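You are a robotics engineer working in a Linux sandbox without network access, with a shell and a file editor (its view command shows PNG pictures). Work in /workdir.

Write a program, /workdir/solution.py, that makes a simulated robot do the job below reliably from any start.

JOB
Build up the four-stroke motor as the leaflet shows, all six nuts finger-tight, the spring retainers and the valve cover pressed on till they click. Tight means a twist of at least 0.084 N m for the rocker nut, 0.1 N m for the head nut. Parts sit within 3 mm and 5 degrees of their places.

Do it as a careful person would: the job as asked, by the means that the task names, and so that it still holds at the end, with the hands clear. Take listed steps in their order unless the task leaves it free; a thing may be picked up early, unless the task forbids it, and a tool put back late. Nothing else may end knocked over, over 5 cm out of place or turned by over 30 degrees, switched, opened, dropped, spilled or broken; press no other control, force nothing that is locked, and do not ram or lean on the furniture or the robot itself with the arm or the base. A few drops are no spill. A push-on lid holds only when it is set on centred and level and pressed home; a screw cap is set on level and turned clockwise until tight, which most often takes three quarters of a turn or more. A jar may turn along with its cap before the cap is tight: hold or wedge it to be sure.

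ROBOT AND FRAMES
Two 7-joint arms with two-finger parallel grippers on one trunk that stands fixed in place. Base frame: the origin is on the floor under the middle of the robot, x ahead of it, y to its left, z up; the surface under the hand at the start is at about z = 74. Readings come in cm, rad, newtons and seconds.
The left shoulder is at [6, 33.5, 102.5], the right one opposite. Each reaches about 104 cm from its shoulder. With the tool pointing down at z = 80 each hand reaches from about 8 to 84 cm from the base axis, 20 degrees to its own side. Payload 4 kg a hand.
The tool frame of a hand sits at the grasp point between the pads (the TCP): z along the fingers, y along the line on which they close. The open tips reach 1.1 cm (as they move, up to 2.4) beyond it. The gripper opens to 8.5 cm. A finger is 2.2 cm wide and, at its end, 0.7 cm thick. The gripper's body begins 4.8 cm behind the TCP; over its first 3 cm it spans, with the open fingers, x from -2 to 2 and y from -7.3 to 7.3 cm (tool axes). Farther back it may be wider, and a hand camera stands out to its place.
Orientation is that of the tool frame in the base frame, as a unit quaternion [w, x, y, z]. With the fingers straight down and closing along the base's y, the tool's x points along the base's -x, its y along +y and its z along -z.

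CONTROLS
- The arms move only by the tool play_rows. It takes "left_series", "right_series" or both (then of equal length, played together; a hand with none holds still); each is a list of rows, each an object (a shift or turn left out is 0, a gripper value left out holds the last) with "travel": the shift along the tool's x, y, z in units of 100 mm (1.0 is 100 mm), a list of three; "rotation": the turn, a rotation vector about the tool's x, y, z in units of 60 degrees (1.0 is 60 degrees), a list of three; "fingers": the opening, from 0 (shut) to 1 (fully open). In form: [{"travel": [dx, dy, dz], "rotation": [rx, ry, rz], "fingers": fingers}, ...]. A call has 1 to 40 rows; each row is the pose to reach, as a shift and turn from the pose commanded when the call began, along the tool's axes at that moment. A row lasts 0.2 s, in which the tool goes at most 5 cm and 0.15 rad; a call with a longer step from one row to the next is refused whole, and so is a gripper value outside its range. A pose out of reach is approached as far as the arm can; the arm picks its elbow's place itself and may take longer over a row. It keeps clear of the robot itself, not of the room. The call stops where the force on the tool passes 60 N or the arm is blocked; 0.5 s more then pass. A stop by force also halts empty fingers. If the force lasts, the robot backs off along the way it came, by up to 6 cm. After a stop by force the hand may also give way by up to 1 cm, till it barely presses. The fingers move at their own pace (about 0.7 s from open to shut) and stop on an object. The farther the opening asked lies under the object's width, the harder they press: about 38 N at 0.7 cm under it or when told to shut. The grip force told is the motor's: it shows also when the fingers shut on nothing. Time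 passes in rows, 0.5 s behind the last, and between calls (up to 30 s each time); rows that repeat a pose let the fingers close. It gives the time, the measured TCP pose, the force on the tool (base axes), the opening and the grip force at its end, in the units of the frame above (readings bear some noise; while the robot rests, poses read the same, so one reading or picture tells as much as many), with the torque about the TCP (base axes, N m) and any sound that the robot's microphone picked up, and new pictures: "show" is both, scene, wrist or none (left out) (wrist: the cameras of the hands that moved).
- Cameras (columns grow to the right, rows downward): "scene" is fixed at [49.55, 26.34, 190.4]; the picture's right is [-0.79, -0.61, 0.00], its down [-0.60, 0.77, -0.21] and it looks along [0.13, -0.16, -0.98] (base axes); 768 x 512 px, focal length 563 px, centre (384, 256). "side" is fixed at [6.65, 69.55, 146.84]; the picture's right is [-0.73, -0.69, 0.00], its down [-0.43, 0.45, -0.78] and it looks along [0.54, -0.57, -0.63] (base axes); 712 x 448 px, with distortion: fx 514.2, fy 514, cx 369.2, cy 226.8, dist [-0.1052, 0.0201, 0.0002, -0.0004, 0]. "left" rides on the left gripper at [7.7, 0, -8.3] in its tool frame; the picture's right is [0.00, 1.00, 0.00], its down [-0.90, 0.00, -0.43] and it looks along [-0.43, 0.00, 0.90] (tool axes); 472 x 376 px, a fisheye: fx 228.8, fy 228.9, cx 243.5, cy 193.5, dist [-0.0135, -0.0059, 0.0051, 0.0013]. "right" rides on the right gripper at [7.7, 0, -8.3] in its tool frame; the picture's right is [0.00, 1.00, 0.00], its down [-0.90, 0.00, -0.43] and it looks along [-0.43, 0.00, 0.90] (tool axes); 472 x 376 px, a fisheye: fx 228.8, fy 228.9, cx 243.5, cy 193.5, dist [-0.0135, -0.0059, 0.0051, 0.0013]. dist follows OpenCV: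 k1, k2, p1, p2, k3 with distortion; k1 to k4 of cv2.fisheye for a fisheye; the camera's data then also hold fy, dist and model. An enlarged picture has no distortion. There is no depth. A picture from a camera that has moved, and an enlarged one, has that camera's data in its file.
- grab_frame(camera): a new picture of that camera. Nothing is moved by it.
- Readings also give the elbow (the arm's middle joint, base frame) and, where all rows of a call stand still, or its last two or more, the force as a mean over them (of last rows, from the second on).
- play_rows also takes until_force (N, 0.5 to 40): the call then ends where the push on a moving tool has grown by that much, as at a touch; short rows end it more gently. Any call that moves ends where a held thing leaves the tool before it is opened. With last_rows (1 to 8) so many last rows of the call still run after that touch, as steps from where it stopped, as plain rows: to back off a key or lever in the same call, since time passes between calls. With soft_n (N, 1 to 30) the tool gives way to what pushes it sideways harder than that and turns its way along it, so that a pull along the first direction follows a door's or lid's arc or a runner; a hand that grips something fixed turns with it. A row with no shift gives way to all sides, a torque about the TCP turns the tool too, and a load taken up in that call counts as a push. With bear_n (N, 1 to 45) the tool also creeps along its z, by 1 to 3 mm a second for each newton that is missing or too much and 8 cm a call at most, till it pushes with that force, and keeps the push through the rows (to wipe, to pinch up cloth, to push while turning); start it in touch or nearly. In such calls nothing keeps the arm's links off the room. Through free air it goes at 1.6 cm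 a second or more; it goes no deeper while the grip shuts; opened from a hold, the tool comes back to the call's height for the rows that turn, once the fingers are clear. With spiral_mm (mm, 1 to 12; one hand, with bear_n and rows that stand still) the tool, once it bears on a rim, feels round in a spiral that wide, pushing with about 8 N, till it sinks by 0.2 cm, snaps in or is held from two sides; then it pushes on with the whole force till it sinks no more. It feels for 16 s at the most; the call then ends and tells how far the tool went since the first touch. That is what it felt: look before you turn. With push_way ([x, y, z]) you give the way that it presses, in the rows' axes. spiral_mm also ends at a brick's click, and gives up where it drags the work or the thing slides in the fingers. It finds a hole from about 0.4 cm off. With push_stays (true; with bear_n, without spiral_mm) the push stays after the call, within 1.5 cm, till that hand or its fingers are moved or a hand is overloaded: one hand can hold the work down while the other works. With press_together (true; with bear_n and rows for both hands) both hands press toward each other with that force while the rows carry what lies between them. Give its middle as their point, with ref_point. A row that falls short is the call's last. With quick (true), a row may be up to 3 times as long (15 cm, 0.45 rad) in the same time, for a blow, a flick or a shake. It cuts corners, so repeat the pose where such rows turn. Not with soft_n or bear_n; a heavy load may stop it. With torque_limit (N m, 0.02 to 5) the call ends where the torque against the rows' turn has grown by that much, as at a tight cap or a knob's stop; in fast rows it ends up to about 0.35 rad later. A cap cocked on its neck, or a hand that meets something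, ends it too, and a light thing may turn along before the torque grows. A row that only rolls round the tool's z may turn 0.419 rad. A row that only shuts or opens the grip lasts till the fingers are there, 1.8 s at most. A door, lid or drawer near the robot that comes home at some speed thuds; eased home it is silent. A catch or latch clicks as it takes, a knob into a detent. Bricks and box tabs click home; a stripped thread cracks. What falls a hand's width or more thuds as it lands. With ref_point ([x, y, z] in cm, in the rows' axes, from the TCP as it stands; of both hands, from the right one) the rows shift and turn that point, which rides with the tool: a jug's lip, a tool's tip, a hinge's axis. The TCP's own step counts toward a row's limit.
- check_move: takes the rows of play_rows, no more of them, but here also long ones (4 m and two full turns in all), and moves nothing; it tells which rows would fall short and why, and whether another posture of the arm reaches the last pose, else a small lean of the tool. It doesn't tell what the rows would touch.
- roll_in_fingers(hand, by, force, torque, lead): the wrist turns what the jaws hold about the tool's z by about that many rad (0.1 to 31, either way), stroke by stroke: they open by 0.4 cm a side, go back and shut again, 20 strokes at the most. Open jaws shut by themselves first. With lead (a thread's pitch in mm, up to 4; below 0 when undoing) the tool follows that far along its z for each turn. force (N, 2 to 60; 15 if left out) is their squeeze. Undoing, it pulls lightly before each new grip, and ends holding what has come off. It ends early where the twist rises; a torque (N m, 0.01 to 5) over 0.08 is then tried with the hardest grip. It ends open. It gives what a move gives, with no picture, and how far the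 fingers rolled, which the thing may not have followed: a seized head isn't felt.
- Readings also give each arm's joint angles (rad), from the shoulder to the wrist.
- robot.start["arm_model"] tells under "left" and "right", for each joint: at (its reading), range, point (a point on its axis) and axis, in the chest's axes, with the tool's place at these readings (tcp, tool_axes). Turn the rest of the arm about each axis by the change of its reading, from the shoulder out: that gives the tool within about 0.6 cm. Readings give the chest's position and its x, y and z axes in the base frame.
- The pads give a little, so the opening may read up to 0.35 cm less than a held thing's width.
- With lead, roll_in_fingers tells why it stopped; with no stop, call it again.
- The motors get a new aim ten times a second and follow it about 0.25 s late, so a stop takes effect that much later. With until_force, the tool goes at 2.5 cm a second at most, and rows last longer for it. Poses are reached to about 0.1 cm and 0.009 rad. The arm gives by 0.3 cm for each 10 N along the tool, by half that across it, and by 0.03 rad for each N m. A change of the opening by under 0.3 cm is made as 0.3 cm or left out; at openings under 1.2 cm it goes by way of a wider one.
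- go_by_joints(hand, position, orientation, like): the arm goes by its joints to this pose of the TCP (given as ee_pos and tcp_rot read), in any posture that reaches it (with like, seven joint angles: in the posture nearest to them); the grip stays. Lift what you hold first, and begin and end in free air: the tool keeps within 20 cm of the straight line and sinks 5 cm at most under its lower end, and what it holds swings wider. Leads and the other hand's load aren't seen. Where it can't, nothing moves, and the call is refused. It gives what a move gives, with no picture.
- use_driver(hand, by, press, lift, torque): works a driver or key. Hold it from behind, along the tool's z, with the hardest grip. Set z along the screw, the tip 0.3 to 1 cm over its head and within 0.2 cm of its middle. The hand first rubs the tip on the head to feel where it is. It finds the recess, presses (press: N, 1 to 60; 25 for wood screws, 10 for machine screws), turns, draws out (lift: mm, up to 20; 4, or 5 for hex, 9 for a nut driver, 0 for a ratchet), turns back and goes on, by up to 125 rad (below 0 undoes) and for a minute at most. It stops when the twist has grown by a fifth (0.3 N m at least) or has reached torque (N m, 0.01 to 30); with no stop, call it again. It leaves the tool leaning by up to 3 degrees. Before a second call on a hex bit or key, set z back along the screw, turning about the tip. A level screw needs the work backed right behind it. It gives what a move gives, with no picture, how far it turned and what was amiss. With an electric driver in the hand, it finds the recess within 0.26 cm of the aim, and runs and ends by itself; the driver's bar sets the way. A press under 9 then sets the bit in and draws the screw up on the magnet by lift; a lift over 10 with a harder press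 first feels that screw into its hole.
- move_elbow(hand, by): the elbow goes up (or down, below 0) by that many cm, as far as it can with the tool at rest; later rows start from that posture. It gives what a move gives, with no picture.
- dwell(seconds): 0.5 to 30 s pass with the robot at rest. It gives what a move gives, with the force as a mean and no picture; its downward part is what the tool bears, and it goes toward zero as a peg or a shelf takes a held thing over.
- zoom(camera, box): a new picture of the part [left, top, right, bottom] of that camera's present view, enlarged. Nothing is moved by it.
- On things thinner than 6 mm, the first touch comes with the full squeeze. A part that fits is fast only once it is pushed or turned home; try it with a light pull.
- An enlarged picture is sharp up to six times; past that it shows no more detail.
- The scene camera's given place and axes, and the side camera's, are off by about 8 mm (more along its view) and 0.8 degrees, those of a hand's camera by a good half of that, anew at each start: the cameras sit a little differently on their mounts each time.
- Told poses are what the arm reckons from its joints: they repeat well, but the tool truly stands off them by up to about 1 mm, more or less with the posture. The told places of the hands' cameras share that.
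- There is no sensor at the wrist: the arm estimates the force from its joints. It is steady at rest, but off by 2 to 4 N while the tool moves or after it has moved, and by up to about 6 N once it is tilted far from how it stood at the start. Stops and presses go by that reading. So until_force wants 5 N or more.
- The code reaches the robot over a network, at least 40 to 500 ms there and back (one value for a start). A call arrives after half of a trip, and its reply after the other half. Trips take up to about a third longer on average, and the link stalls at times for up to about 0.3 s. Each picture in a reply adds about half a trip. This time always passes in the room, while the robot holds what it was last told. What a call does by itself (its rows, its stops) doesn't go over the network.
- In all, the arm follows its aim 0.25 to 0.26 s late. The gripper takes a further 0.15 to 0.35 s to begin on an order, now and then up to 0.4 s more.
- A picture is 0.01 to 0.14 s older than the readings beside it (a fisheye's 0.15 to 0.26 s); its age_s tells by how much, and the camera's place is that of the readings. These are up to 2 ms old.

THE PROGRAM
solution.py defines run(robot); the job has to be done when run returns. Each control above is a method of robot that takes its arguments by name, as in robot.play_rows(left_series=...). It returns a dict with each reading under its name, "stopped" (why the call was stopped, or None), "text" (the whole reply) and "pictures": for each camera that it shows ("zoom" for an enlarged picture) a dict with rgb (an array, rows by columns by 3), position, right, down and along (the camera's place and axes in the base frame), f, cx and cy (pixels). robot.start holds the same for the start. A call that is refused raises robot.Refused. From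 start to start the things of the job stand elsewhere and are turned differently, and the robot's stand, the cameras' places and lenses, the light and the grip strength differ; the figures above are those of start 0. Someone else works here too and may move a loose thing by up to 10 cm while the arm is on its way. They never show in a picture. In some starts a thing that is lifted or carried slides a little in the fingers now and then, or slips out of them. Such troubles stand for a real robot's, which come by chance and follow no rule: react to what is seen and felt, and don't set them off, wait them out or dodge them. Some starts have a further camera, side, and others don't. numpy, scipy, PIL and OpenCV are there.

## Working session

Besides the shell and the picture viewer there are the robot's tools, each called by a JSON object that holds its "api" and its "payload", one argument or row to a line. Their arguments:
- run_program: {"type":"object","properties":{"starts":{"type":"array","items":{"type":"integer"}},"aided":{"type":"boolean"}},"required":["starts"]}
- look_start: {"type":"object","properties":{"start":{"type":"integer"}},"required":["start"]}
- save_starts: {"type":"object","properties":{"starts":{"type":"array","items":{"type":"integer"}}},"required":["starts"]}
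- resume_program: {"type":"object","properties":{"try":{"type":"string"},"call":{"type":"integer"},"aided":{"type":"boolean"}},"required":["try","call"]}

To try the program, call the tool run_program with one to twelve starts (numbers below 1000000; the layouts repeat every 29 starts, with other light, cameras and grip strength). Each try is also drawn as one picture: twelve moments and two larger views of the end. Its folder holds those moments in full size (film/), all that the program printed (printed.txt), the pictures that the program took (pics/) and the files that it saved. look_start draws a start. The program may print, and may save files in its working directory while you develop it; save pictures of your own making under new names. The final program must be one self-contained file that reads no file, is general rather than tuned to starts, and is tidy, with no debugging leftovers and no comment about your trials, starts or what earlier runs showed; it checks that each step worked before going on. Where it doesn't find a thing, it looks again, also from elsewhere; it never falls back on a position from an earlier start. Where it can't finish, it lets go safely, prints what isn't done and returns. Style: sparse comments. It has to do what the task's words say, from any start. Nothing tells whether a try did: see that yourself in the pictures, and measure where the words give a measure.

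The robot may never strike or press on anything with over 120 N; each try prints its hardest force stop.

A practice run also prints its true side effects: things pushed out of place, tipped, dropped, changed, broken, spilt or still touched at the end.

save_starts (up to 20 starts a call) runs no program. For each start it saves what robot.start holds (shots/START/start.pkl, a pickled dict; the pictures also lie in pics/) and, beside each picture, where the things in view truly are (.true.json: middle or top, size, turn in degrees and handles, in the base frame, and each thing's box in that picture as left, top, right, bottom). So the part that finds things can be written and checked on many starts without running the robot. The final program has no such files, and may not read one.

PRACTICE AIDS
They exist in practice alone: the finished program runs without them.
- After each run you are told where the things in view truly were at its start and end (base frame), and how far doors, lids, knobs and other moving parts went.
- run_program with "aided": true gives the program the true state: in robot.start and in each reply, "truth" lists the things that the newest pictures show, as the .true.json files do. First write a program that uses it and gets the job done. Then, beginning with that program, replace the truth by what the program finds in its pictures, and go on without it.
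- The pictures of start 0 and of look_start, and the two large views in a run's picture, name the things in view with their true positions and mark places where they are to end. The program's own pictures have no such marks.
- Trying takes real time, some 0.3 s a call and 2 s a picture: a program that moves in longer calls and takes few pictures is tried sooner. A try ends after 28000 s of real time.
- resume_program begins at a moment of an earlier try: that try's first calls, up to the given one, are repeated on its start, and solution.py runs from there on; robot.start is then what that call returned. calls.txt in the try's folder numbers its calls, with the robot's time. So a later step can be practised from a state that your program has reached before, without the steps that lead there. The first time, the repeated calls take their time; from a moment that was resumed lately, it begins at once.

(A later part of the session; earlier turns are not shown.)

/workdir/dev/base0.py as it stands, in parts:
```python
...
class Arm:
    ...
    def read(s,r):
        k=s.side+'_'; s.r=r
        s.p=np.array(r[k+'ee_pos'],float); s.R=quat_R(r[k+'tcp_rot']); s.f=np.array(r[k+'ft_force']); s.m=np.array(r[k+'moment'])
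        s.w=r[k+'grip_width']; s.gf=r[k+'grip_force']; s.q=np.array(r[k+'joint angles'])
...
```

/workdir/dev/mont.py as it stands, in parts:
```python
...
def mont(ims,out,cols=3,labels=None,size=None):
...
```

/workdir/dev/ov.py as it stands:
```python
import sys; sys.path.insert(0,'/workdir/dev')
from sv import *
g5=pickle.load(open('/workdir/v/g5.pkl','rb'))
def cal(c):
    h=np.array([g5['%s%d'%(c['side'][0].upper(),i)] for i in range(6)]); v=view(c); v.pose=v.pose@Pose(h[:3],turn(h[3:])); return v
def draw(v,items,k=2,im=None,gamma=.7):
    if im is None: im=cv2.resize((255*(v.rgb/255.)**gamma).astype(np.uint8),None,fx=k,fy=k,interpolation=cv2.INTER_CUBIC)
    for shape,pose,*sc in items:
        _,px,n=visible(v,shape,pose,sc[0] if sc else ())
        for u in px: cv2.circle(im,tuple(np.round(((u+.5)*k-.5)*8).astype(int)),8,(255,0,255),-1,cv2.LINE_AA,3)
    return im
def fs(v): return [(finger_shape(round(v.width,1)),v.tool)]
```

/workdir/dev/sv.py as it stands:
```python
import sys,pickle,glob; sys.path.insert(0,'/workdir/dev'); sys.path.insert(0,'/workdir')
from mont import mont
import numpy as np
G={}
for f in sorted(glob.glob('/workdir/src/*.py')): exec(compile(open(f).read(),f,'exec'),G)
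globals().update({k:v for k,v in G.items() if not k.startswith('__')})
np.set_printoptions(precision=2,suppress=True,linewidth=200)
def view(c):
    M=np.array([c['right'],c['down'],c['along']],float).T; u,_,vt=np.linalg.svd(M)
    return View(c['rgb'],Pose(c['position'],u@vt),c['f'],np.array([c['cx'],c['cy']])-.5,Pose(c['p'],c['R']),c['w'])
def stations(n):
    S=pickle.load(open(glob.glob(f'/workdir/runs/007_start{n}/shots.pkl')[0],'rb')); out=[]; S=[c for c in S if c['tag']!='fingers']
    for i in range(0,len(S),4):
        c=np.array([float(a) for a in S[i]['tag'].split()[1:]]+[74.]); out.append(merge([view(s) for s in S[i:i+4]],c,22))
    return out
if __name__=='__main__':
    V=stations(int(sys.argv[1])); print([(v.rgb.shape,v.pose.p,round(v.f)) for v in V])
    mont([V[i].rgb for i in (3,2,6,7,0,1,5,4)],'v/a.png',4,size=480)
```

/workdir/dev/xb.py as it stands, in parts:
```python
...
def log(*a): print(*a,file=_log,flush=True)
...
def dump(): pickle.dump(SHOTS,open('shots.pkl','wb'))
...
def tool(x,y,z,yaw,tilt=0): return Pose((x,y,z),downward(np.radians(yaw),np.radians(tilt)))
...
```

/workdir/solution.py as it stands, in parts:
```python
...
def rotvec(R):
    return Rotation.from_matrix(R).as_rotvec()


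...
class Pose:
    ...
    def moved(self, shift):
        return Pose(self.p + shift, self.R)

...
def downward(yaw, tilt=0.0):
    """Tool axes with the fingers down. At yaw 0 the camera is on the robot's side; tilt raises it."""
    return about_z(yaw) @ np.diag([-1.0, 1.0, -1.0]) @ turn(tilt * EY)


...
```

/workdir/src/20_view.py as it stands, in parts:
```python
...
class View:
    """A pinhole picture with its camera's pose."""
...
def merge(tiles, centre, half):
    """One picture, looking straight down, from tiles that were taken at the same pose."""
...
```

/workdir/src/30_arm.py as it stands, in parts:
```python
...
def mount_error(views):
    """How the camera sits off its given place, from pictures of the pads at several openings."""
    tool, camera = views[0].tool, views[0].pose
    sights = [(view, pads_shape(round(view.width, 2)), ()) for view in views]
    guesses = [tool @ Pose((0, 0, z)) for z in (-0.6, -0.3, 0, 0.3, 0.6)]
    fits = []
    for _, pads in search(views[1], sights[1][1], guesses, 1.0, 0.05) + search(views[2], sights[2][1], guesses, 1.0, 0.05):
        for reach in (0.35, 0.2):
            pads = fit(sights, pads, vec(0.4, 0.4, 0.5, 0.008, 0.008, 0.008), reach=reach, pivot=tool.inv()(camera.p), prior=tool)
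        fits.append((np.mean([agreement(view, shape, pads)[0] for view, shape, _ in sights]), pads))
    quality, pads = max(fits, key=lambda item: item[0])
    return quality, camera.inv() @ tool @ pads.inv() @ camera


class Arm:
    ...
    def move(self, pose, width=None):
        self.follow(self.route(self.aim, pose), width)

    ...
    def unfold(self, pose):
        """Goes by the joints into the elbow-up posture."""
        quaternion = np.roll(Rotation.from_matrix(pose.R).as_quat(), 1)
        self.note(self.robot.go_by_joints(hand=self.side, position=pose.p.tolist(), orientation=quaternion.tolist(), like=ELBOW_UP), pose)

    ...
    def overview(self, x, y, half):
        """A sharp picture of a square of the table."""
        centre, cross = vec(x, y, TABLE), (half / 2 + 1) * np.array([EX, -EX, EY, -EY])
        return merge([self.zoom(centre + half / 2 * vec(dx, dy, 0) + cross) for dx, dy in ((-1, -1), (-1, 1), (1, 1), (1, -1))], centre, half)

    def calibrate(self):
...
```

View /workdir/v/a.png

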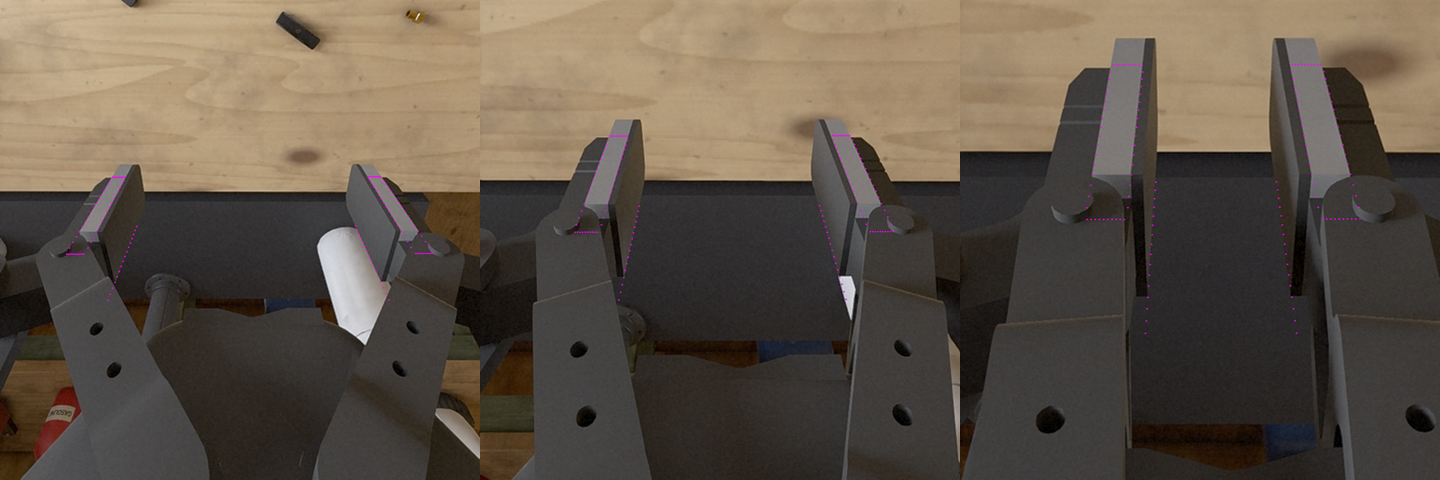

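```bash
cd /workdir; python - <<'E'
s=open('src/30_arm.py').read()
s=s.replace("guesses = [tool @ Pose((0, 0, z)) for z in (-0.6, -0.3, 0, 0.3, 0.6)]","guesses = [tool.moved(depth * camera.R[:, 2]) for depth in np.linspace(-1.5, 1.5, 7)]")
s=s.replace("guesses, 1.0, 0.05)","guesses, 1.4, 0.04)")
open('src/30_arm.py','w').write(s)
E
cat > dev/t4.py <<'E'
from ov import *
for n in range(12):
    S=[c for c in pickle.load(open(f'runs/007_start{n}/shots.pkl','rb')) if c['tag']=='fingers']
    for k in (0,3):
        a,E=mount_error([view(c) for c in S[k:k+3]]); print(round(a,2),end=' ')
        if (n,k)==(6,3): print(E.p)
E
python dev/t4.py
cat > dev/e20.py <<'E'
def pack(v): return dict(rgb=v.rgb,cam=(v.pose.p,v.pose.R),f=v.f,c=v.centre,tool=(v.tool.p,v.tool.R),w=v.width)
def run(robot):
    arms=[Arm(robot,'left'),Arm(robot,'right')]; out=[]
    for a in arms: a.unfold(Pose((44,42*a.sign,106),downward(a.sign*np.pi/2)))
    for a in arms:
        ys=(44,26,8) if a.sign>0 else (-44,-28,-10)
        a.move(Pose((52,ys[0],104),downward(np.pi))); ok=a.calibrate(); log(ok,a.mount_error.p,rotvec(a.mount_error.R))
        for y in ys: a.move(Pose((44,y,106),downward(np.pi)),8.5); out.append(pack(a.overview(46,y,21)))
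        for y in ys[::-1]: a.move(Pose((79,y,106),downward(np.pi,.5))); out.append(pack(a.overview(79,y,21)))
        a.move(a.home)
    pickle.dump(out,open('survey.pkl','wb'))
E
cat src/*.py dev/xb.py dev/e20.py > solution.py
```

```text
0.79 0.74 0.8 0.79 0.82 0.79 0.79 0.8 0.77 0.82 0.8 0.77 0.77 0.79 [-0.32  0.19 -1.25]
0.81 0.78 0.8 0.84 0.8 0.8 0.77 0.8 0.81 0.78 
```

{"api": "run_program", "payload": {
  "starts": [12,13,14,15,16,17,18,19,20,21,22,23]
}}

```text
start 12: the program ran to its end; ended at 83 s after 78 calls; force stops 0; side effects: none; picture: runs/021_start12/film.png
truly, at the start (base frame, cm): head gasket middle [70.9, 28.8, 75.7], turned -91.0 degrees; cylinder head middle [44.0, 23.3, 77.7], turned -56.0 degrees; guide plate middle [55.7, 41.5, 74.8], turned 75.0 degrees; push rod middle [67.8, -11.7, 80.1], turned -100.0 degrees; blue valve spring middle [63.4, 17.8, 75.2], turned -10.0 degrees; rocker arm middle [45.1, 0.6, 74.6], turned 84.0 degrees; push rod middle [66.9, -16.5, 80.1], turned -100.0 degrees; blue valve spring middle [70.4, 13.3, 75.2], turned -51.0 degrees; rocker arm middle [52.9, -18.8, 74.6], turned 86.0 degrees; head nut middle [52.9, -0.8, 74.8], turned -163.0 degrees; head nut middle [46.9, -13.3, 74.8], turned -31.0 degrees; head nut middle [52.1, -7.6, 74.8], turned -126.0 degrees; head nut middle [70.6, -22.9, 74.8], turned 77.0 degrees; spring retainer middle [60.9, -13.6, 74.4], turned -178.0 degrees; spring retainer middle [66.4, -24.5, 74.4], turned -89.0 degrees; rocker nut middle [68.7, -32.8, 74.6], turned -82.0 degrees
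truly, at the end (base frame, cm): head gasket middle [70.9, 28.8, 75.7], turned -91.0 degrees; cylinder head middle [44.0, 23.3, 77.7], turned -56.0 degrees; guide plate middle [55.7, 41.5, 74.8], turned 75.0 degrees; push rod middle [67.8, -11.7, 80.1], turned -100.0 degrees; blue valve spring middle [63.4, 17.8, 75.2], turned -10.0 degrees; rocker arm middle [45.1, 0.6, 74.6], turned 84.0 degrees; push rod middle [66.9, -16.5, 80.1], turned -100.0 degrees; blue valve spring middle [70.4, 13.3, 75.2], turned -51.0 degrees; rocker arm middle [52.9, -18.8, 74.6], turned 86.0 degrees; head nut middle [52.9, -0.8, 74.8], turned -163.0 degrees; head nut middle [46.9, -13.3, 74.8], turned -31.0 degrees; head nut middle [52.1, -7.6, 74.8], turned -126.0 degrees; head nut middle [70.6, -22.9, 74.8], turned 77.0 degrees; spring retainer middle [60.9, -13.6, 74.4], turned -178.0 degrees; spring retainer middle [66.4, -24.5, 74.4], turned -89.0 degrees; rocker nut middle [68.7, -32.8, 74.6], turned -82.0 degrees

start 13: the program ran to its end; ended at 60 s after 78 calls; force stops 0; side effects: none; picture: runs/021_start13/film.png
truly, at the start (base frame, cm): head gasket middle [70.7, 23.4, 75.7], turned -94.0 degrees; cylinder head middle [48.0, 28.9, 77.7], turned -106.0 degrees; guide plate middle [58.4, 47.1, 74.8], turned 179.0 degrees; push rod middle [73.3, -21.0, 80.1], turned -92.0 degrees; blue valve spring middle [56.8, -24.4, 75.2], turned -105.0 degrees; rocker arm middle [68.8, -10.4, 74.6], turned 14.0 degrees; push rod middle [73.1, -26.0, 80.1], turned -92.0 degrees; blue valve spring middle [50.2, 10.0, 75.2], turned 12.0 degrees; rocker arm middle [39.9, -18.9, 74.6], turned -4.0 degrees; head nut middle [51.6, -25.9, 74.8], turned -161.0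 degrees; head nut middle [59.2, -7.7, 74.8], turned -8.0 degrees; head nut middle [51.5, -15.2, 74.8], turned 126.0 degrees; head nut middle [61.9, -24.5, 74.8], turned -82.0 degrees; spring retainer middle [52.5, 1.7, 74.4], turned 31.0 degrees; spring retainer middle [71.4, 5.7, 74.4], turned 164.0 degrees; rocker nut middle [73.8, 10.8, 74.6], turned 55.0 degrees
truly, at the end (base frame, cm): head gasket middle [70.7, 23.4, 75.7], turned -94.0 degrees; cylinder head middle [48.0, 28.9, 77.7], turned -106.0 degrees; guide plate middle [58.4, 47.1, 74.8], turned 179.0 degrees; push rod middle [73.3, -21.0, 80.1], turned -92.0 degrees; blue valve spring middle [56.8, -24.4, 75.2], turned -105.0 degrees; rocker arm middle [68.8, -10.4, 74.6], turned 14.0 degrees; push rod middle [73.1, -26.0, 80.1], turned -92.0 degrees; blue valve spring middle [50.2, 10.0, 75.2], turned 12.0 degrees; rocker arm middle [39.9, -18.9, 74.6], turned -4.0 degrees; head nut middle [51.6, -25.9, 74.8], turned -161.0 degrees; head nut middle [59.2, -7.7, 74.8], turned -8.0 degrees; head nut middle [51.5, -15.2, 74.8], turned 126.0 degrees; head nut middle [61.9, -24.5, 74.8], turned -82.0 degrees; spring retainer middle [52.5, 1.7, 74.4], turned 31.0 degrees; spring retainer middle [71.4, 5.7, 74.4], turned 164.0 degrees; rocker nut middle [73.8, 10.8, 74.6], turned 55.0 degrees

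start 14: the program ran to its end; ended at 91 s after 78 calls; force stops 0; side effects: none; picture: runs/021_start14/film.png
truly, at the start (base frame, cm): head gasket middle [75.4, 28.6, 75.7], turned -92.0 degrees; cylinder head middle [60.6, 29.2, 77.7], turned -87.0 degrees; guide plate middle [51.3, 50.1, 74.8], turned 4.0 degrees; push rod middle [76.3, -28.4, 80.1], turned -96.0 degrees; blue valve spring middle [64.0, 18.8, 75.2], turned 50.0 degrees; rocker arm middle [55.5, -4.5, 74.6], turned -77.0 degrees; push rod middle [75.7, -33.3, 80.1], turned -96.0 degrees; blue valve spring middle [75.5, 17.9, 75.2], turned 133.0 degrees; rocker arm middle [42.3, -16.4, 74.6], turned 125.0 degrees; head nut middle [55.8, 4.5, 74.8], turned 25.0 degrees; head nut middle [55.3, -20.4, 74.8], turned 135.0 degrees; head nut middle [44.8, -30.2, 74.8], turned -73.0 degrees; head nut middle [68.8, -7.5, 74.8], turned -26.0 degrees; spring retainer middle [76.5, 2.9, 74.4], turned -53.0 degrees; spring retainer middle [85.5, -33.3, 74.4], turned 11.0 degrees; rocker nut middle [70.2, -21.2, 74.6], turned 153.0 degrees
truly, at the end (base frame, cm): head gasket middle [75.4, 28.6, 75.7], turned -92.0 degrees; cylinder head middle [60.6, 29.2, 77.7], turned -87.0 degrees; guide plate middle [51.3, 50.1, 74.8], turned 4.0 degrees; push rod middle [76.3, -28.4, 80.1], turned -96.0 degrees; blue valve spring middle [64.0, 18.8, 75.2], turned 50.0 degrees; rocker arm middle [55.5, -4.5, 74.6], turned -77.0 degrees; push rod middle [75.7, -33.3, 80.1], turned -96.0 degrees; blue valve spring middle [75.5, 17.9, 75.2], turned 133.0 degrees; rocker arm middle [42.3, -16.4, 74.6], turned 125.0 degrees; head nut middle [55.8, 4.5, 74.8], turned 25.0 degrees; head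 nut middle [55.3, -20.4, 74.8], turned 135.0 degrees; head nut middle [44.8, -30.2, 74.8], turned -73.0 degrees; head nut middle [68.8, -7.5, 74.8], turned -26.0 degrees; spring retainer middle [76.5, 2.9, 74.4], turned -53.0 degrees; spring retainer middle [85.5, -33.3, 74.4], turned 11.0 degrees; rocker nut middle [70.2, -21.2, 74.6], turned 153.0 degrees

start 15: the program ran to its end; ended at 62 s after 78 calls; force stops 0; side effects: none; picture: runs/021_start15/film.png
truly, at the start (base frame, cm): head gasket middle [67.3, 36.6, 75.7], turned -85.0 degrees; cylinder head middle [41.7, 22.4, 77.7], turned -92.0 degrees; guide plate middle [60.6, 53.8, 74.8], turned -19.0 degrees; push rod middle [72.4, -13.0, 80.1], turned -90.0 degrees; blue valve spring middle [56.6, 5.9, 75.2], turned 122.0 degrees; rocker arm middle [56.8, -16.1, 74.6], turned 94.0 degrees; push rod middle [72.3, -17.9, 80.1], turned -90.0 degrees; blue valve spring middle [70.1, -24.3, 75.2], turned -19.0 degrees; rocker arm middle [61.8, -8.9, 74.6], turned 29.0 degrees; head nut middle [61.8, -2.6, 74.8], turned 160.0 degrees; head nut middle [63.4, -17.1, 74.8], turned 81.0 degrees; head nut middle [38.4, 11.5, 74.8], turned -153.0 degrees; head nut middle [46.4, -2.7, 74.8], turned 113.0 degrees; spring retainer middle [64.4, -21.3, 74.4], turned 170.0 degrees; spring retainer middle [67.7, 4.7, 74.4], turned 0.0 degrees; rocker nut middle [73.6, 2.0, 74.6], turned 100.0 degrees
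truly, at the end (base frame, cm): head gasket middle [67.3, 36.6, 75.7], turned -85.0 degrees; cylinder head middle [41.7, 22.4, 77.7], turned -92.0 degrees; guide plate middle [60.6, 53.8, 74.8], turned -19.0 degrees; push rod middle [72.4, -13.0, 80.1], turned -90.0 degrees; blue valve spring middle [56.6, 5.9, 75.2], turned 122.0 degrees; rocker arm middle [56.8, -16.1, 74.6], turned 94.0 degrees; push rod middle [72.3, -17.9, 80.1], turned -90.0 degrees; blue valve spring middle [70.1, -24.3, 75.2], turned -19.0 degrees; rocker arm middle [61.8, -8.9, 74.6], turned 29.0 degrees; head nut middle [61.8, -2.6, 74.8], turned 160.0 degrees; head nut middle [63.4, -17.1, 74.8], turned 81.0 degrees; head nut middle [38.4, 11.5, 74.8], turned -153.0 degrees; head nut middle [46.4, -2.7, 74.8], turned 113.0 degrees; spring retainer middle [64.4, -21.3, 74.4], turned 170.0 degrees; spring retainer middle [67.7, 4.7, 74.4], turned 0.0 degrees; rocker nut middle [73.6, 2.0, 74.6], turned 100.0 degrees

start 16: the program ran to its end; ended at 64 s after 78 calls; force stops 0; side effects: none; picture: runs/021_start16/film.png
truly, at the start (base frame, cm): head gasket middle [70.2, 30.7, 75.7], turned -109.0 degrees; cylinder head middle [48.7, -5.3, 77.7], turned -72.0 degrees; guide plate middle [50.6, 38.7, 74.8], turned -26.0 degrees; push rod middle [77.7, -17.7, 80.1], turned -91.0 degrees; blue valve spring middle [73.6, -30.5, 75.2], turned -110.0 degrees; rocker arm middle [69.9, -16.6, 74.6], turned -120.0 degrees; push rod middle [77.5, -22.7, 80.1], turned -91.0 degrees; blue valve spring middle [77.9, 5.9, 75.2], turned -95.0 degrees; rocker arm middle [65.5, -28.3, 74.6], turned 47.0 degrees; head nut middle [52.8, 7.4, 74.8], turned 104.0 degrees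; head nut middle [71.7, -2.3, 74.8], turned 66.0 degrees; head nut middle [49.5, -26.1, 74.8], turned 112.0 degrees; head nut middle [73.5, -7.7, 74.8], turned 45.0 degrees; spring retainer middle [75.2, 20.1, 74.4], turned -5.0 degrees; spring retainer middle [66.9, 1.3, 74.4], turned 6.0 degrees; rocker nut middle [74.6, 14.7, 74.6], turned 97.0 degrees
truly, at the end (base frame, cm): head gasket middle [70.2, 30.7, 75.7], turned -109.0 degrees; cylinder head middle [48.7, -5.3, 77.7], turned -72.0 degrees; guide plate middle [50.6, 38.7, 74.8], turned -26.0 degrees; push rod middle [77.7, -17.7, 80.1], turned -91.0 degrees; blue valve spring middle [73.6, -30.5, 75.2], turned -110.0 degrees; rocker arm middle [69.9, -16.6, 74.6], turned -120.0 degrees; push rod middle [77.5, -22.7, 80.1], turned -91.0 degrees; blue valve spring middle [77.9, 5.9, 75.2], turned -95.0 degrees; rocker arm middle [65.5, -28.3, 74.6], turned 47.0 degrees; head nut middle [52.8, 7.4, 74.8], turned 104.0 degrees; head nut middle [71.7, -2.3, 74.8], turned 66.0 degrees; head nut middle [49.5, -26.1, 74.8], turned 112.0 degrees; head nut middle [73.5, -7.7, 74.8], turned 45.0 degrees; spring retainer middle [75.2, 20.1, 74.4], turned -5.0 degrees; spring retainer middle [66.9, 1.3, 74.4], turned 6.0 degrees; rocker nut middle [74.6, 14.7, 74.6], turned 97.0 degrees

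start 17: the program ran to its end; ended at 86 s after 78 calls; force stops 0; side effects: none; picture: runs/021_start17/film.png
truly, at the start (base frame, cm): head gasket middle [71.0, 36.5, 75.7], turned -90.0 degrees; cylinder head middle [46.3, 29.7, 77.7], turned 14.0 degrees; guide plate middle [56.5, 56.7, 74.8], turned -173.0 degrees; push rod middle [67.8, -12.7, 80.1], turned -113.0 degrees; blue valve spring middle [67.9, -25.5, 75.2], turned -3.0 degrees; rocker arm middle [52.4, -22.4, 74.6], turned -160.0 degrees; push rod middle [65.8, -17.2, 80.1], turned -113.0 degrees; blue valve spring middle [74.4, 17.9, 75.2], turned -10.0 degrees; rocker arm middle [86.1, -21.8, 74.6], turned 149.0 degrees; head nut middle [77.3, 7.2, 74.8], turned 68.0 degrees; head nut middle [59.5, 4.6, 74.8], turned 146.0 degrees; head nut middle [72.0, 12.7, 74.8], turned -71.0 degrees; head nut middle [66.5, 2.4, 74.8], turned 17.0 degrees; spring retainer middle [72.4, 3.7, 74.4], turned -46.0 degrees; spring retainer middle [54.6, -5.4, 74.4], turned 112.0 degrees; rocker nut middle [45.1, -1.3, 74.6], turned -34.0 degrees
truly, at the end (base frame, cm): head gasket middle [71.0, 36.5, 75.7], turned -90.0 degrees; cylinder head middle [46.3, 29.7, 77.7], turned 14.0 degrees; guide plate middle [56.5, 56.7, 74.8], turned -173.0 degrees; push rod middle [67.8, -12.7, 80.1], turned -113.0 degrees; blue valve spring middle [67.9, -25.5, 75.2], turned -3.0 degrees; rocker arm middle [52.4, -22.4, 74.6], turned -160.0 degrees; push rod middle [65.8, -17.2, 80.1], turned -113.0 degrees; blue valve spring middle [74.4, 17.9, 75.2], turned -10.0 degrees; rocker arm middle [86.1, -21.8, 74.6], turned 149.0 degrees; head nut middle [77.3, 7.2, 74.8], turned 68.0 degrees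; head nut middle [59.5, 4.6, 74.8], turned 146.0 degrees; head nut middle [72.0, 12.7, 74.8], turned -71.0 degrees; head nut middle [66.5, 2.4, 74.8], turned 17.0 degrees; spring retainer middle [72.4, 3.7, 74.4], turned -46.0 degrees; spring retainer middle [54.6, -5.4, 74.4], turned 112.0 degrees; rocker nut middle [45.1, -1.3, 74.6], turned -34.0 degrees

start 18: the program ran to its end; ended at 75 s after 78 calls; force stops 0; side effects: none; picture: runs/021_start18/film.png
truly, at the start (base frame, cm): head gasket middle [67.9, 23.1, 75.7], turned -112.0 degrees; cylinder head middle [48.6, 22.3, 77.7], turned -21.0 degrees; guide plate middle [64.6, 49.3, 74.8], turned 163.0 degrees; push rod middle [66.7, -21.3, 80.1], turned -112.0 degrees; blue valve spring middle [48.3, -14.1, 75.2], turned -159.0 degrees; rocker arm middle [63.5, -37.7, 74.6], turned -40.0 degrees; push rod middle [64.7, -25.8, 80.1], turned -112.0 degrees; blue valve spring middle [58.7, -17.7, 75.2], turned -50.0 degrees; rocker arm middle [39.9, -14.4, 74.6], turned 101.0 degrees; head nut middle [72.2, -8.5, 74.8], turned 170.0 degrees; head nut middle [59.9, -8.4, 74.8], turned 171.0 degrees; head nut middle [53.3, 0.9, 74.8], turned -58.0 degrees; head nut middle [63.5, -10.5, 74.8], turned 124.0 degrees; spring retainer middle [72.8, 10.0, 74.4], turned 19.0 degrees; spring retainer middle [67.5, -11.0, 74.4], turned -102.0 degrees; rocker nut middle [68.9, -34.9, 74.6], turned -72.0 degrees
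truly, at the end (base frame, cm): head gasket middle [67.9, 23.1, 75.7], turned -112.0 degrees; cylinder head middle [48.6, 22.3, 77.7], turned -21.0 degrees; guide plate middle [64.6, 49.3, 74.8], turned 163.0 degrees; push rod middle [66.7, -21.3, 80.1], turned -112.0 degrees; blue valve spring middle [48.3, -14.1, 75.2], turned -159.0 degrees; rocker arm middle [63.5, -37.7, 74.6], turned -40.0 degrees; push rod middle [64.7, -25.8, 80.1], turned -112.0 degrees; blue valve spring middle [58.7, -17.7, 75.2], turned -50.0 degrees; rocker arm middle [39.9, -14.4, 74.6], turned 101.0 degrees; head nut middle [72.2, -8.5, 74.8], turned 170.0 degrees; head nut middle [59.9, -8.4, 74.8], turned 171.0 degrees; head nut middle [53.3, 0.9, 74.8], turned -58.0 degrees; head nut middle [63.5, -10.5, 74.8], turned 124.0 degrees; spring retainer middle [72.8, 10.0, 74.4], turned 19.0 degrees; spring retainer middle [67.5, -11.0, 74.4], turned -102.0 degrees; rocker nut middle [68.9, -34.9, 74.6], turned -72.0 degrees

start 19: the program ran to its end; ended at 97 s after 78 calls; force stops 0; side effects: none; picture: runs/021_start19/film.png
truly, at the start (base frame, cm): head gasket middle [72.6, 32.8, 75.7], turned -93.0 degrees; cylinder head middle [57.4, 28.8, 77.7], turned 8.0 degrees; guide plate middle [47.5, 6.9, 74.8], turned -133.0 degrees; push rod middle [75.8, -17.4, 80.1], turned -85.0 degrees; blue valve spring middle [60.9, -3.1, 75.2], turned 145.0 degrees; rocker arm middle [55.5, 3.8, 74.6], turned 144.0 degrees; push rod middle [76.2, -22.4, 80.1], turned -85.0 degrees; blue valve spring middle [74.0, -5.9, 75.2], turned 129.0 degrees; rocker arm middle [67.4, -21.7, 74.6], turned 10.0 degrees; head nut middle [41.8, -8.4, 74.8], turned -118.0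 degrees; head nut middle [41.4, -16.4, 74.8], turned -62.0 degrees; head nut middle [64.4, -14.1, 74.8], turned 112.0 degrees; head nut middle [45.5, -2.2, 74.8], turned 113.0 degrees; spring retainer middle [65.5, -5.3, 74.4], turned 9.0 degrees; spring retainer middle [60.0, -17.6, 74.4], turned 97.0 degrees; rocker nut middle [54.3, 10.5, 74.6], turned -85.0 degrees
truly, at the end (base frame, cm): head gasket middle [72.6, 32.8, 75.7], turned -93.0 degrees; cylinder head middle [57.4, 28.8, 77.7], turned 8.0 degrees; guide plate middle [47.5, 6.9, 74.8], turned -133.0 degrees; push rod middle [75.8, -17.4, 80.1], turned -85.0 degrees; blue valve spring middle [60.9, -3.1, 75.2], turned 145.0 degrees; rocker arm middle [55.5, 3.8, 74.6], turned 144.0 degrees; push rod middle [76.2, -22.4, 80.1], turned -85.0 degrees; blue valve spring middle [74.0, -5.9, 75.2], turned 129.0 degrees; rocker arm middle [67.4, -21.7, 74.6], turned 10.0 degrees; head nut middle [41.8, -8.4, 74.8], turned -118.0 degrees; head nut middle [41.4, -16.4, 74.8], turned -62.0 degrees; head nut middle [64.4, -14.1, 74.8], turned 112.0 degrees; head nut middle [45.5, -2.2, 74.8], turned 113.0 degrees; spring retainer middle [65.5, -5.3, 74.4], turned 9.0 degrees; spring retainer middle [60.0, -17.6, 74.4], turned 97.0 degrees; rocker nut middle [54.3, 10.5, 74.6], turned -85.0 degrees

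start 20: the program ran to its end; ended at 87 s after 78 calls; force stops 0; side effects: none; picture: runs/021_start20/film.png
truly, at the start (base frame, cm): head gasket middle [68.6, 20.0, 75.7], turned -95.0 degrees; cylinder head middle [52.9, 20.8, 77.7], turned 2.0 degrees; guide plate middle [49.9, 5.3, 74.8], turned 155.0 degrees; push rod middle [71.8, -30.5, 80.1], turned -91.0 degrees; blue valve spring middle [58.9, -27.9, 75.2], turned 147.0 degrees; rocker arm middle [74.9, -6.7, 74.6], turned 67.0 degrees; push rod middle [71.6, -35.5, 80.1], turned -91.0 degrees; blue valve spring middle [54.4, -31.8, 75.2], turned 164.0 degrees; rocker arm middle [53.6, -4.2, 74.6], turned -11.0 degrees; head nut middle [68.1, -13.9, 74.8], turned -65.0 degrees; head nut middle [72.2, 7.8, 74.8], turned -120.0 degrees; head nut middle [42.7, 3.1, 74.8], turned 153.0 degrees; head nut middle [48.7, -32.9, 74.8], turned 151.0 degrees; spring retainer middle [61.3, -33.8, 74.4], turned 158.0 degrees; spring retainer middle [46.5, -24.3, 74.4], turned -140.0 degrees; rocker nut middle [66.7, -23.4, 74.6], turned 180.0 degrees
truly, at the end (base frame, cm): head gasket middle [68.6, 20.0, 75.7], turned -95.0 degrees; cylinder head middle [52.9, 20.8, 77.7], turned 2.0 degrees; guide plate middle [49.9, 5.3, 74.8], turned 155.0 degrees; push rod middle [71.8, -30.5, 80.1], turned -91.0 degrees; blue valve spring middle [58.9, -27.9, 75.2], turned 147.0 degrees; rocker arm middle [74.9, -6.7, 74.6], turned 67.0 degrees; push rod middle [71.6, -35.5, 80.1], turned -91.0 degrees; blue valve spring middle [54.4, -31.8, 75.2], turned 164.0 degrees; rocker arm middle [53.6, -4.2, 74.6], turned -11.0 degrees; head nut middle [68.1, -13.9, 74.8], turned -65.0 degrees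; head nut middle [72.2, 7.8, 74.8], turned -120.0 degrees; head nut middle [42.7, 3.1, 74.8], turned 153.0 degrees; head nut middle [48.7, -32.9, 74.8], turned 151.0 degrees; spring retainer middle [61.3, -33.8, 74.4], turned 158.0 degrees; spring retainer middle [46.5, -24.3, 74.4], turned -140.0 degrees; rocker nut middle [66.7, -23.4, 74.6], turned 180.0 degrees

start 21: the program ran to its end; ended at 79 s after 78 calls; force stops 0; side effects: none; picture: runs/021_start21/film.png
truly, at the start (base frame, cm): head gasket middle [68.6, 37.2, 75.7], turned -100.0 degrees; cylinder head middle [45.5, 36.4, 77.7], turned 57.0 degrees; guide plate middle [45.9, 56.7, 74.8], turned -61.0 degrees; push rod middle [72.6, -12.8, 80.1], turned -93.0 degrees; blue valve spring middle [55.8, 6.4, 75.2], turned -77.0 degrees; rocker arm middle [44.7, -16.8, 74.6], turned 37.0 degrees; push rod middle [72.3, -17.5, 80.1], turned -93.0 degrees; blue valve spring middle [53.9, -23.5, 75.2], turned -161.0 degrees; rocker arm middle [60.4, -13.3, 74.6], turned -140.0 degrees; head nut middle [50.2, 20.4, 74.8], turned -1.0 degrees; head nut middle [59.6, -2.4, 74.8], turned 161.0 degrees; head nut middle [80.3, 5.2, 74.8], turned 104.0 degrees; head nut middle [44.2, 14.3, 74.8], turned 130.0 degrees; spring retainer middle [37.4, 4.8, 74.4], turned -61.0 degrees; spring retainer middle [54.5, -0.3, 74.4], turned 141.0 degrees; rocker nut middle [63.8, 6.1, 74.6], turned 142.0 degrees
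truly, at the end (base frame, cm): head gasket middle [68.6, 37.2, 75.7], turned -100.0 degrees; cylinder head middle [45.5, 36.4, 77.7], turned 57.0 degrees; guide plate middle [45.9, 56.7, 74.8], turned -61.0 degrees; push rod middle [72.6, -12.8, 80.1], turned -93.0 degrees; blue valve spring middle [55.8, 6.4, 75.2], turned -77.0 degrees; rocker arm middle [44.7, -16.8, 74.6], turned 37.0 degrees; push rod middle [72.3, -17.5, 80.1], turned -93.0 degrees; blue valve spring middle [53.9, -23.5, 75.2], turned -161.0 degrees; rocker arm middle [60.4, -13.3, 74.6], turned -140.0 degrees; head nut middle [50.2, 20.4, 74.8], turned -1.0 degrees; head nut middle [59.6, -2.4, 74.8], turned 161.0 degrees; head nut middle [80.3, 5.2, 74.8], turned 104.0 degrees; head nut middle [44.2, 14.3, 74.8], turned 130.0 degrees; spring retainer middle [37.4, 4.8, 74.4], turned -61.0 degrees; spring retainer middle [54.5, -0.3, 74.4], turned 141.0 degrees; rocker nut middle [63.8, 6.1, 74.6], turned 142.0 degrees

start 22: the program ran to its end; ended at 77 s after 78 calls; force stops 0; side effects: none; picture: runs/021_start22/film.png
truly, at the start (base frame, cm): head gasket middle [70.5, 20.4, 75.7], turned -85.0 degrees; cylinder head middle [40.4, 20.8, 77.7], turned -91.0 degrees; guide plate middle [45.6, 1.3, 74.8], turned 176.0 degrees; push rod middle [72.5, -24.9, 80.1], turned -96.0 degrees; blue valve spring middle [63.1, 9.5, 75.2], turned -106.0 degrees; rocker arm middle [54.5, -37.7, 74.6], turned -10.0 degrees; push rod middle [71.9, -29.8, 80.1], turned -96.0 degrees; blue valve spring middle [71.5, -43.3, 75.2], turned -127.0 degrees; rocker arm middle [59.6, -24.4, 74.6], turned 25.0 degrees; head nut middle [52.0, -46.3, 74.8], turned 49.0 degrees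; head nut middle [69.5, 0.8, 74.8], turned -7.0 degrees; head nut middle [38.1, -14.6, 74.8], turned 176.0 degrees; head nut middle [44.2, -29.1, 74.8], turned 114.0 degrees; spring retainer middle [46.0, -39.8, 74.4], turned 91.0 degrees; spring retainer middle [65.4, -30.6, 74.4], turned 34.0 degrees; rocker nut middle [43.0, -4.1, 74.6], turned -1.0 degrees
truly, at the end (base frame, cm): head gasket middle [70.5, 20.4, 75.7], turned -85.0 degrees; cylinder head middle [40.4, 20.8, 77.7], turned -91.0 degrees; guide plate middle [45.6, 1.3, 74.8], turned 176.0 degrees; push rod middle [72.5, -24.9, 80.1], turned -96.0 degrees; blue valve spring middle [63.1, 9.5, 75.2], turned -106.0 degrees; rocker arm middle [54.5, -37.7, 74.6], turned -10.0 degrees; push rod middle [71.9, -29.8, 80.1], turned -96.0 degrees; blue valve spring middle [71.5, -43.3, 75.2], turned -127.0 degrees; rocker arm middle [59.6, -24.4, 74.6], turned 25.0 degrees; head nut middle [52.0, -46.3, 74.8], turned 49.0 degrees; head nut middle [69.5, 0.8, 74.8], turned -7.0 degrees; head nut middle [38.1, -14.6, 74.8], turned 176.0 degrees; head nut middle [44.2, -29.1, 74.8], turned 114.0 degrees; spring retainer middle [46.0, -39.8, 74.4], turned 91.0 degrees; spring retainer middle [65.4, -30.6, 74.4], turned 34.0 degrees; rocker nut middle [43.0, -4.1, 74.6], turned -1.0 degrees

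start 23: the program ran to its end; ended at 93 s after 78 calls; force stops 0; side effects: none; picture: runs/021_start23/film.png
truly, at the start (base frame, cm): head gasket middle [74.3, 35.1, 75.7], turned -91.0 degrees; cylinder head middle [58.6, 34.9, 77.7], turned -77.0 degrees; guide plate middle [73.1, 48.4, 74.8], turned -43.0 degrees; push rod middle [63.3, -3.9, 80.1], turned -60.0 degrees; blue valve spring middle [56.1, -0.9, 75.2], turned 169.0 degrees; rocker arm middle [46.6, -17.9, 74.6], turned 83.0 degrees; push rod middle [65.7, -8.2, 80.1], turned -60.0 degrees; blue valve spring middle [71.2, 5.9, 75.2], turned -134.0 degrees; rocker arm middle [43.4, 3.8, 74.6], turned -171.0 degrees; head nut middle [51.4, 8.7, 74.8], turned 81.0 degrees; head nut middle [89.8, 8.1, 74.8], turned -169.0 degrees; head nut middle [57.8, 6.9, 74.8], turned 1.0 degrees; head nut middle [53.6, -16.6, 74.8], turned -73.0 degrees; spring retainer middle [61.1, -20.3, 74.4], turned 22.0 degrees; spring retainer middle [57.5, 12.4, 74.4], turned 108.0 degrees; rocker nut middle [48.1, 17.9, 74.6], turned -115.0 degrees
truly, at the end (base frame, cm): head gasket middle [74.3, 35.1, 75.7], turned -91.0 degrees; cylinder head middle [58.6, 34.9, 77.7], turned -77.0 degrees; guide plate middle [73.1, 48.4, 74.8], turned -43.0 degrees; push rod middle [63.3, -3.9, 80.1], turned -60.0 degrees; blue valve spring middle [56.1, -0.9, 75.2], turned 169.0 degrees; rocker arm middle [46.6, -17.9, 74.6], turned 83.0 degrees; push rod middle [65.7, -8.2, 80.1], turned -60.0 degrees; blue valve spring middle [71.2, 5.9, 75.2], turned -134.0 degrees; rocker arm middle [43.4, 3.8, 74.6], turned -171.0 degrees; head nut middle [51.4, 8.7, 74.8], turned 81.0 degrees; head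 nut middle [89.8, 8.1, 74.8], turned -169.0 degrees; head nut middle [57.8, 6.9, 74.8], turned 1.0 degrees; head nut middle [53.6, -16.6, 74.8], turned -73.0 degrees; spring retainer middle [61.1, -20.3, 74.4], turned 22.0 degrees; spring retainer middle [57.5, 12.4, 74.4], turned 108.0 degrees; rocker nut middle [48.1, 17.9, 74.6], turned -115.0 degrees
```

```bash
cd /workdir
cat >> dev/ov.py <<'E'
def unpack(d): return View(d['rgb'],Pose(*d['cam']),d['f'],d['c'],Pose(*d['tool']),d['w'])
def survey(n):
    if n>=12: return [unpack(d) for d in pickle.load(open(f'/workdir/runs/021_start{n}/survey.pkl','rb'))]
    S=pickle.load(open(f'/workdir/runs/007_start{n}/shots.pkl','rb')); F=[view(c) for c in S if c['tag']=='fingers']
    E={'left':mount_error(F[:3])[1],'right':mount_error(F[3:])[1]}; S=[c for c in S if c['tag']!='fingers']; out=[]
    for i in range(0,len(S),4):
        T=[view(s) for s in S[i:i+4]]
        for t in T: t.pose=t.pose@E[S[i]['side']]
        out.append(merge(T,np.array([float(a) for a in S[i]['tag'].split()[1:]]+[74.]),21))
    return out
E
cat > dev/t5.py <<'E'
from ov import *
V=survey(23); W=survey(17); print([v.rgb.shape[0] for v in V])
mont([V[i].rgb for i in (5,4,3,9,10,11,0,1,2,8,7,6)]+[W[i].rgb for i in (5,4,3,9,10,11)],'v/a.png',6,size=300)
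E
python dev/t5.py; cat runs/021_start1[2-5]/log.txt
```

```text
[702, 702, 702, 782, 778, 779, 704, 706, 704, 782, 783, 785]
True [ 0.143  0.413 -0.509] [-0.001 -0.001 -0.002]
True [-0.223 -0.228  1.283] [-0.001 -0.001 -0.005]
True [-0.126 -0.034  0.862] [ 0.002 -0.    -0.   ]
True [-0.056  0.092 -0.612] [-0.001  0.003 -0.002]
True [0.114 0.229 0.716] [-0.     0.005  0.   ]
True [-0.496 -0.369 -1.275] [-0.001 -0.     0.008]
True [-0.115  0.311 -0.129] [-0.004  0.001  0.   ]
True [ 0.052  0.218 -0.673] [ 0.001 -0.    -0.001]
```

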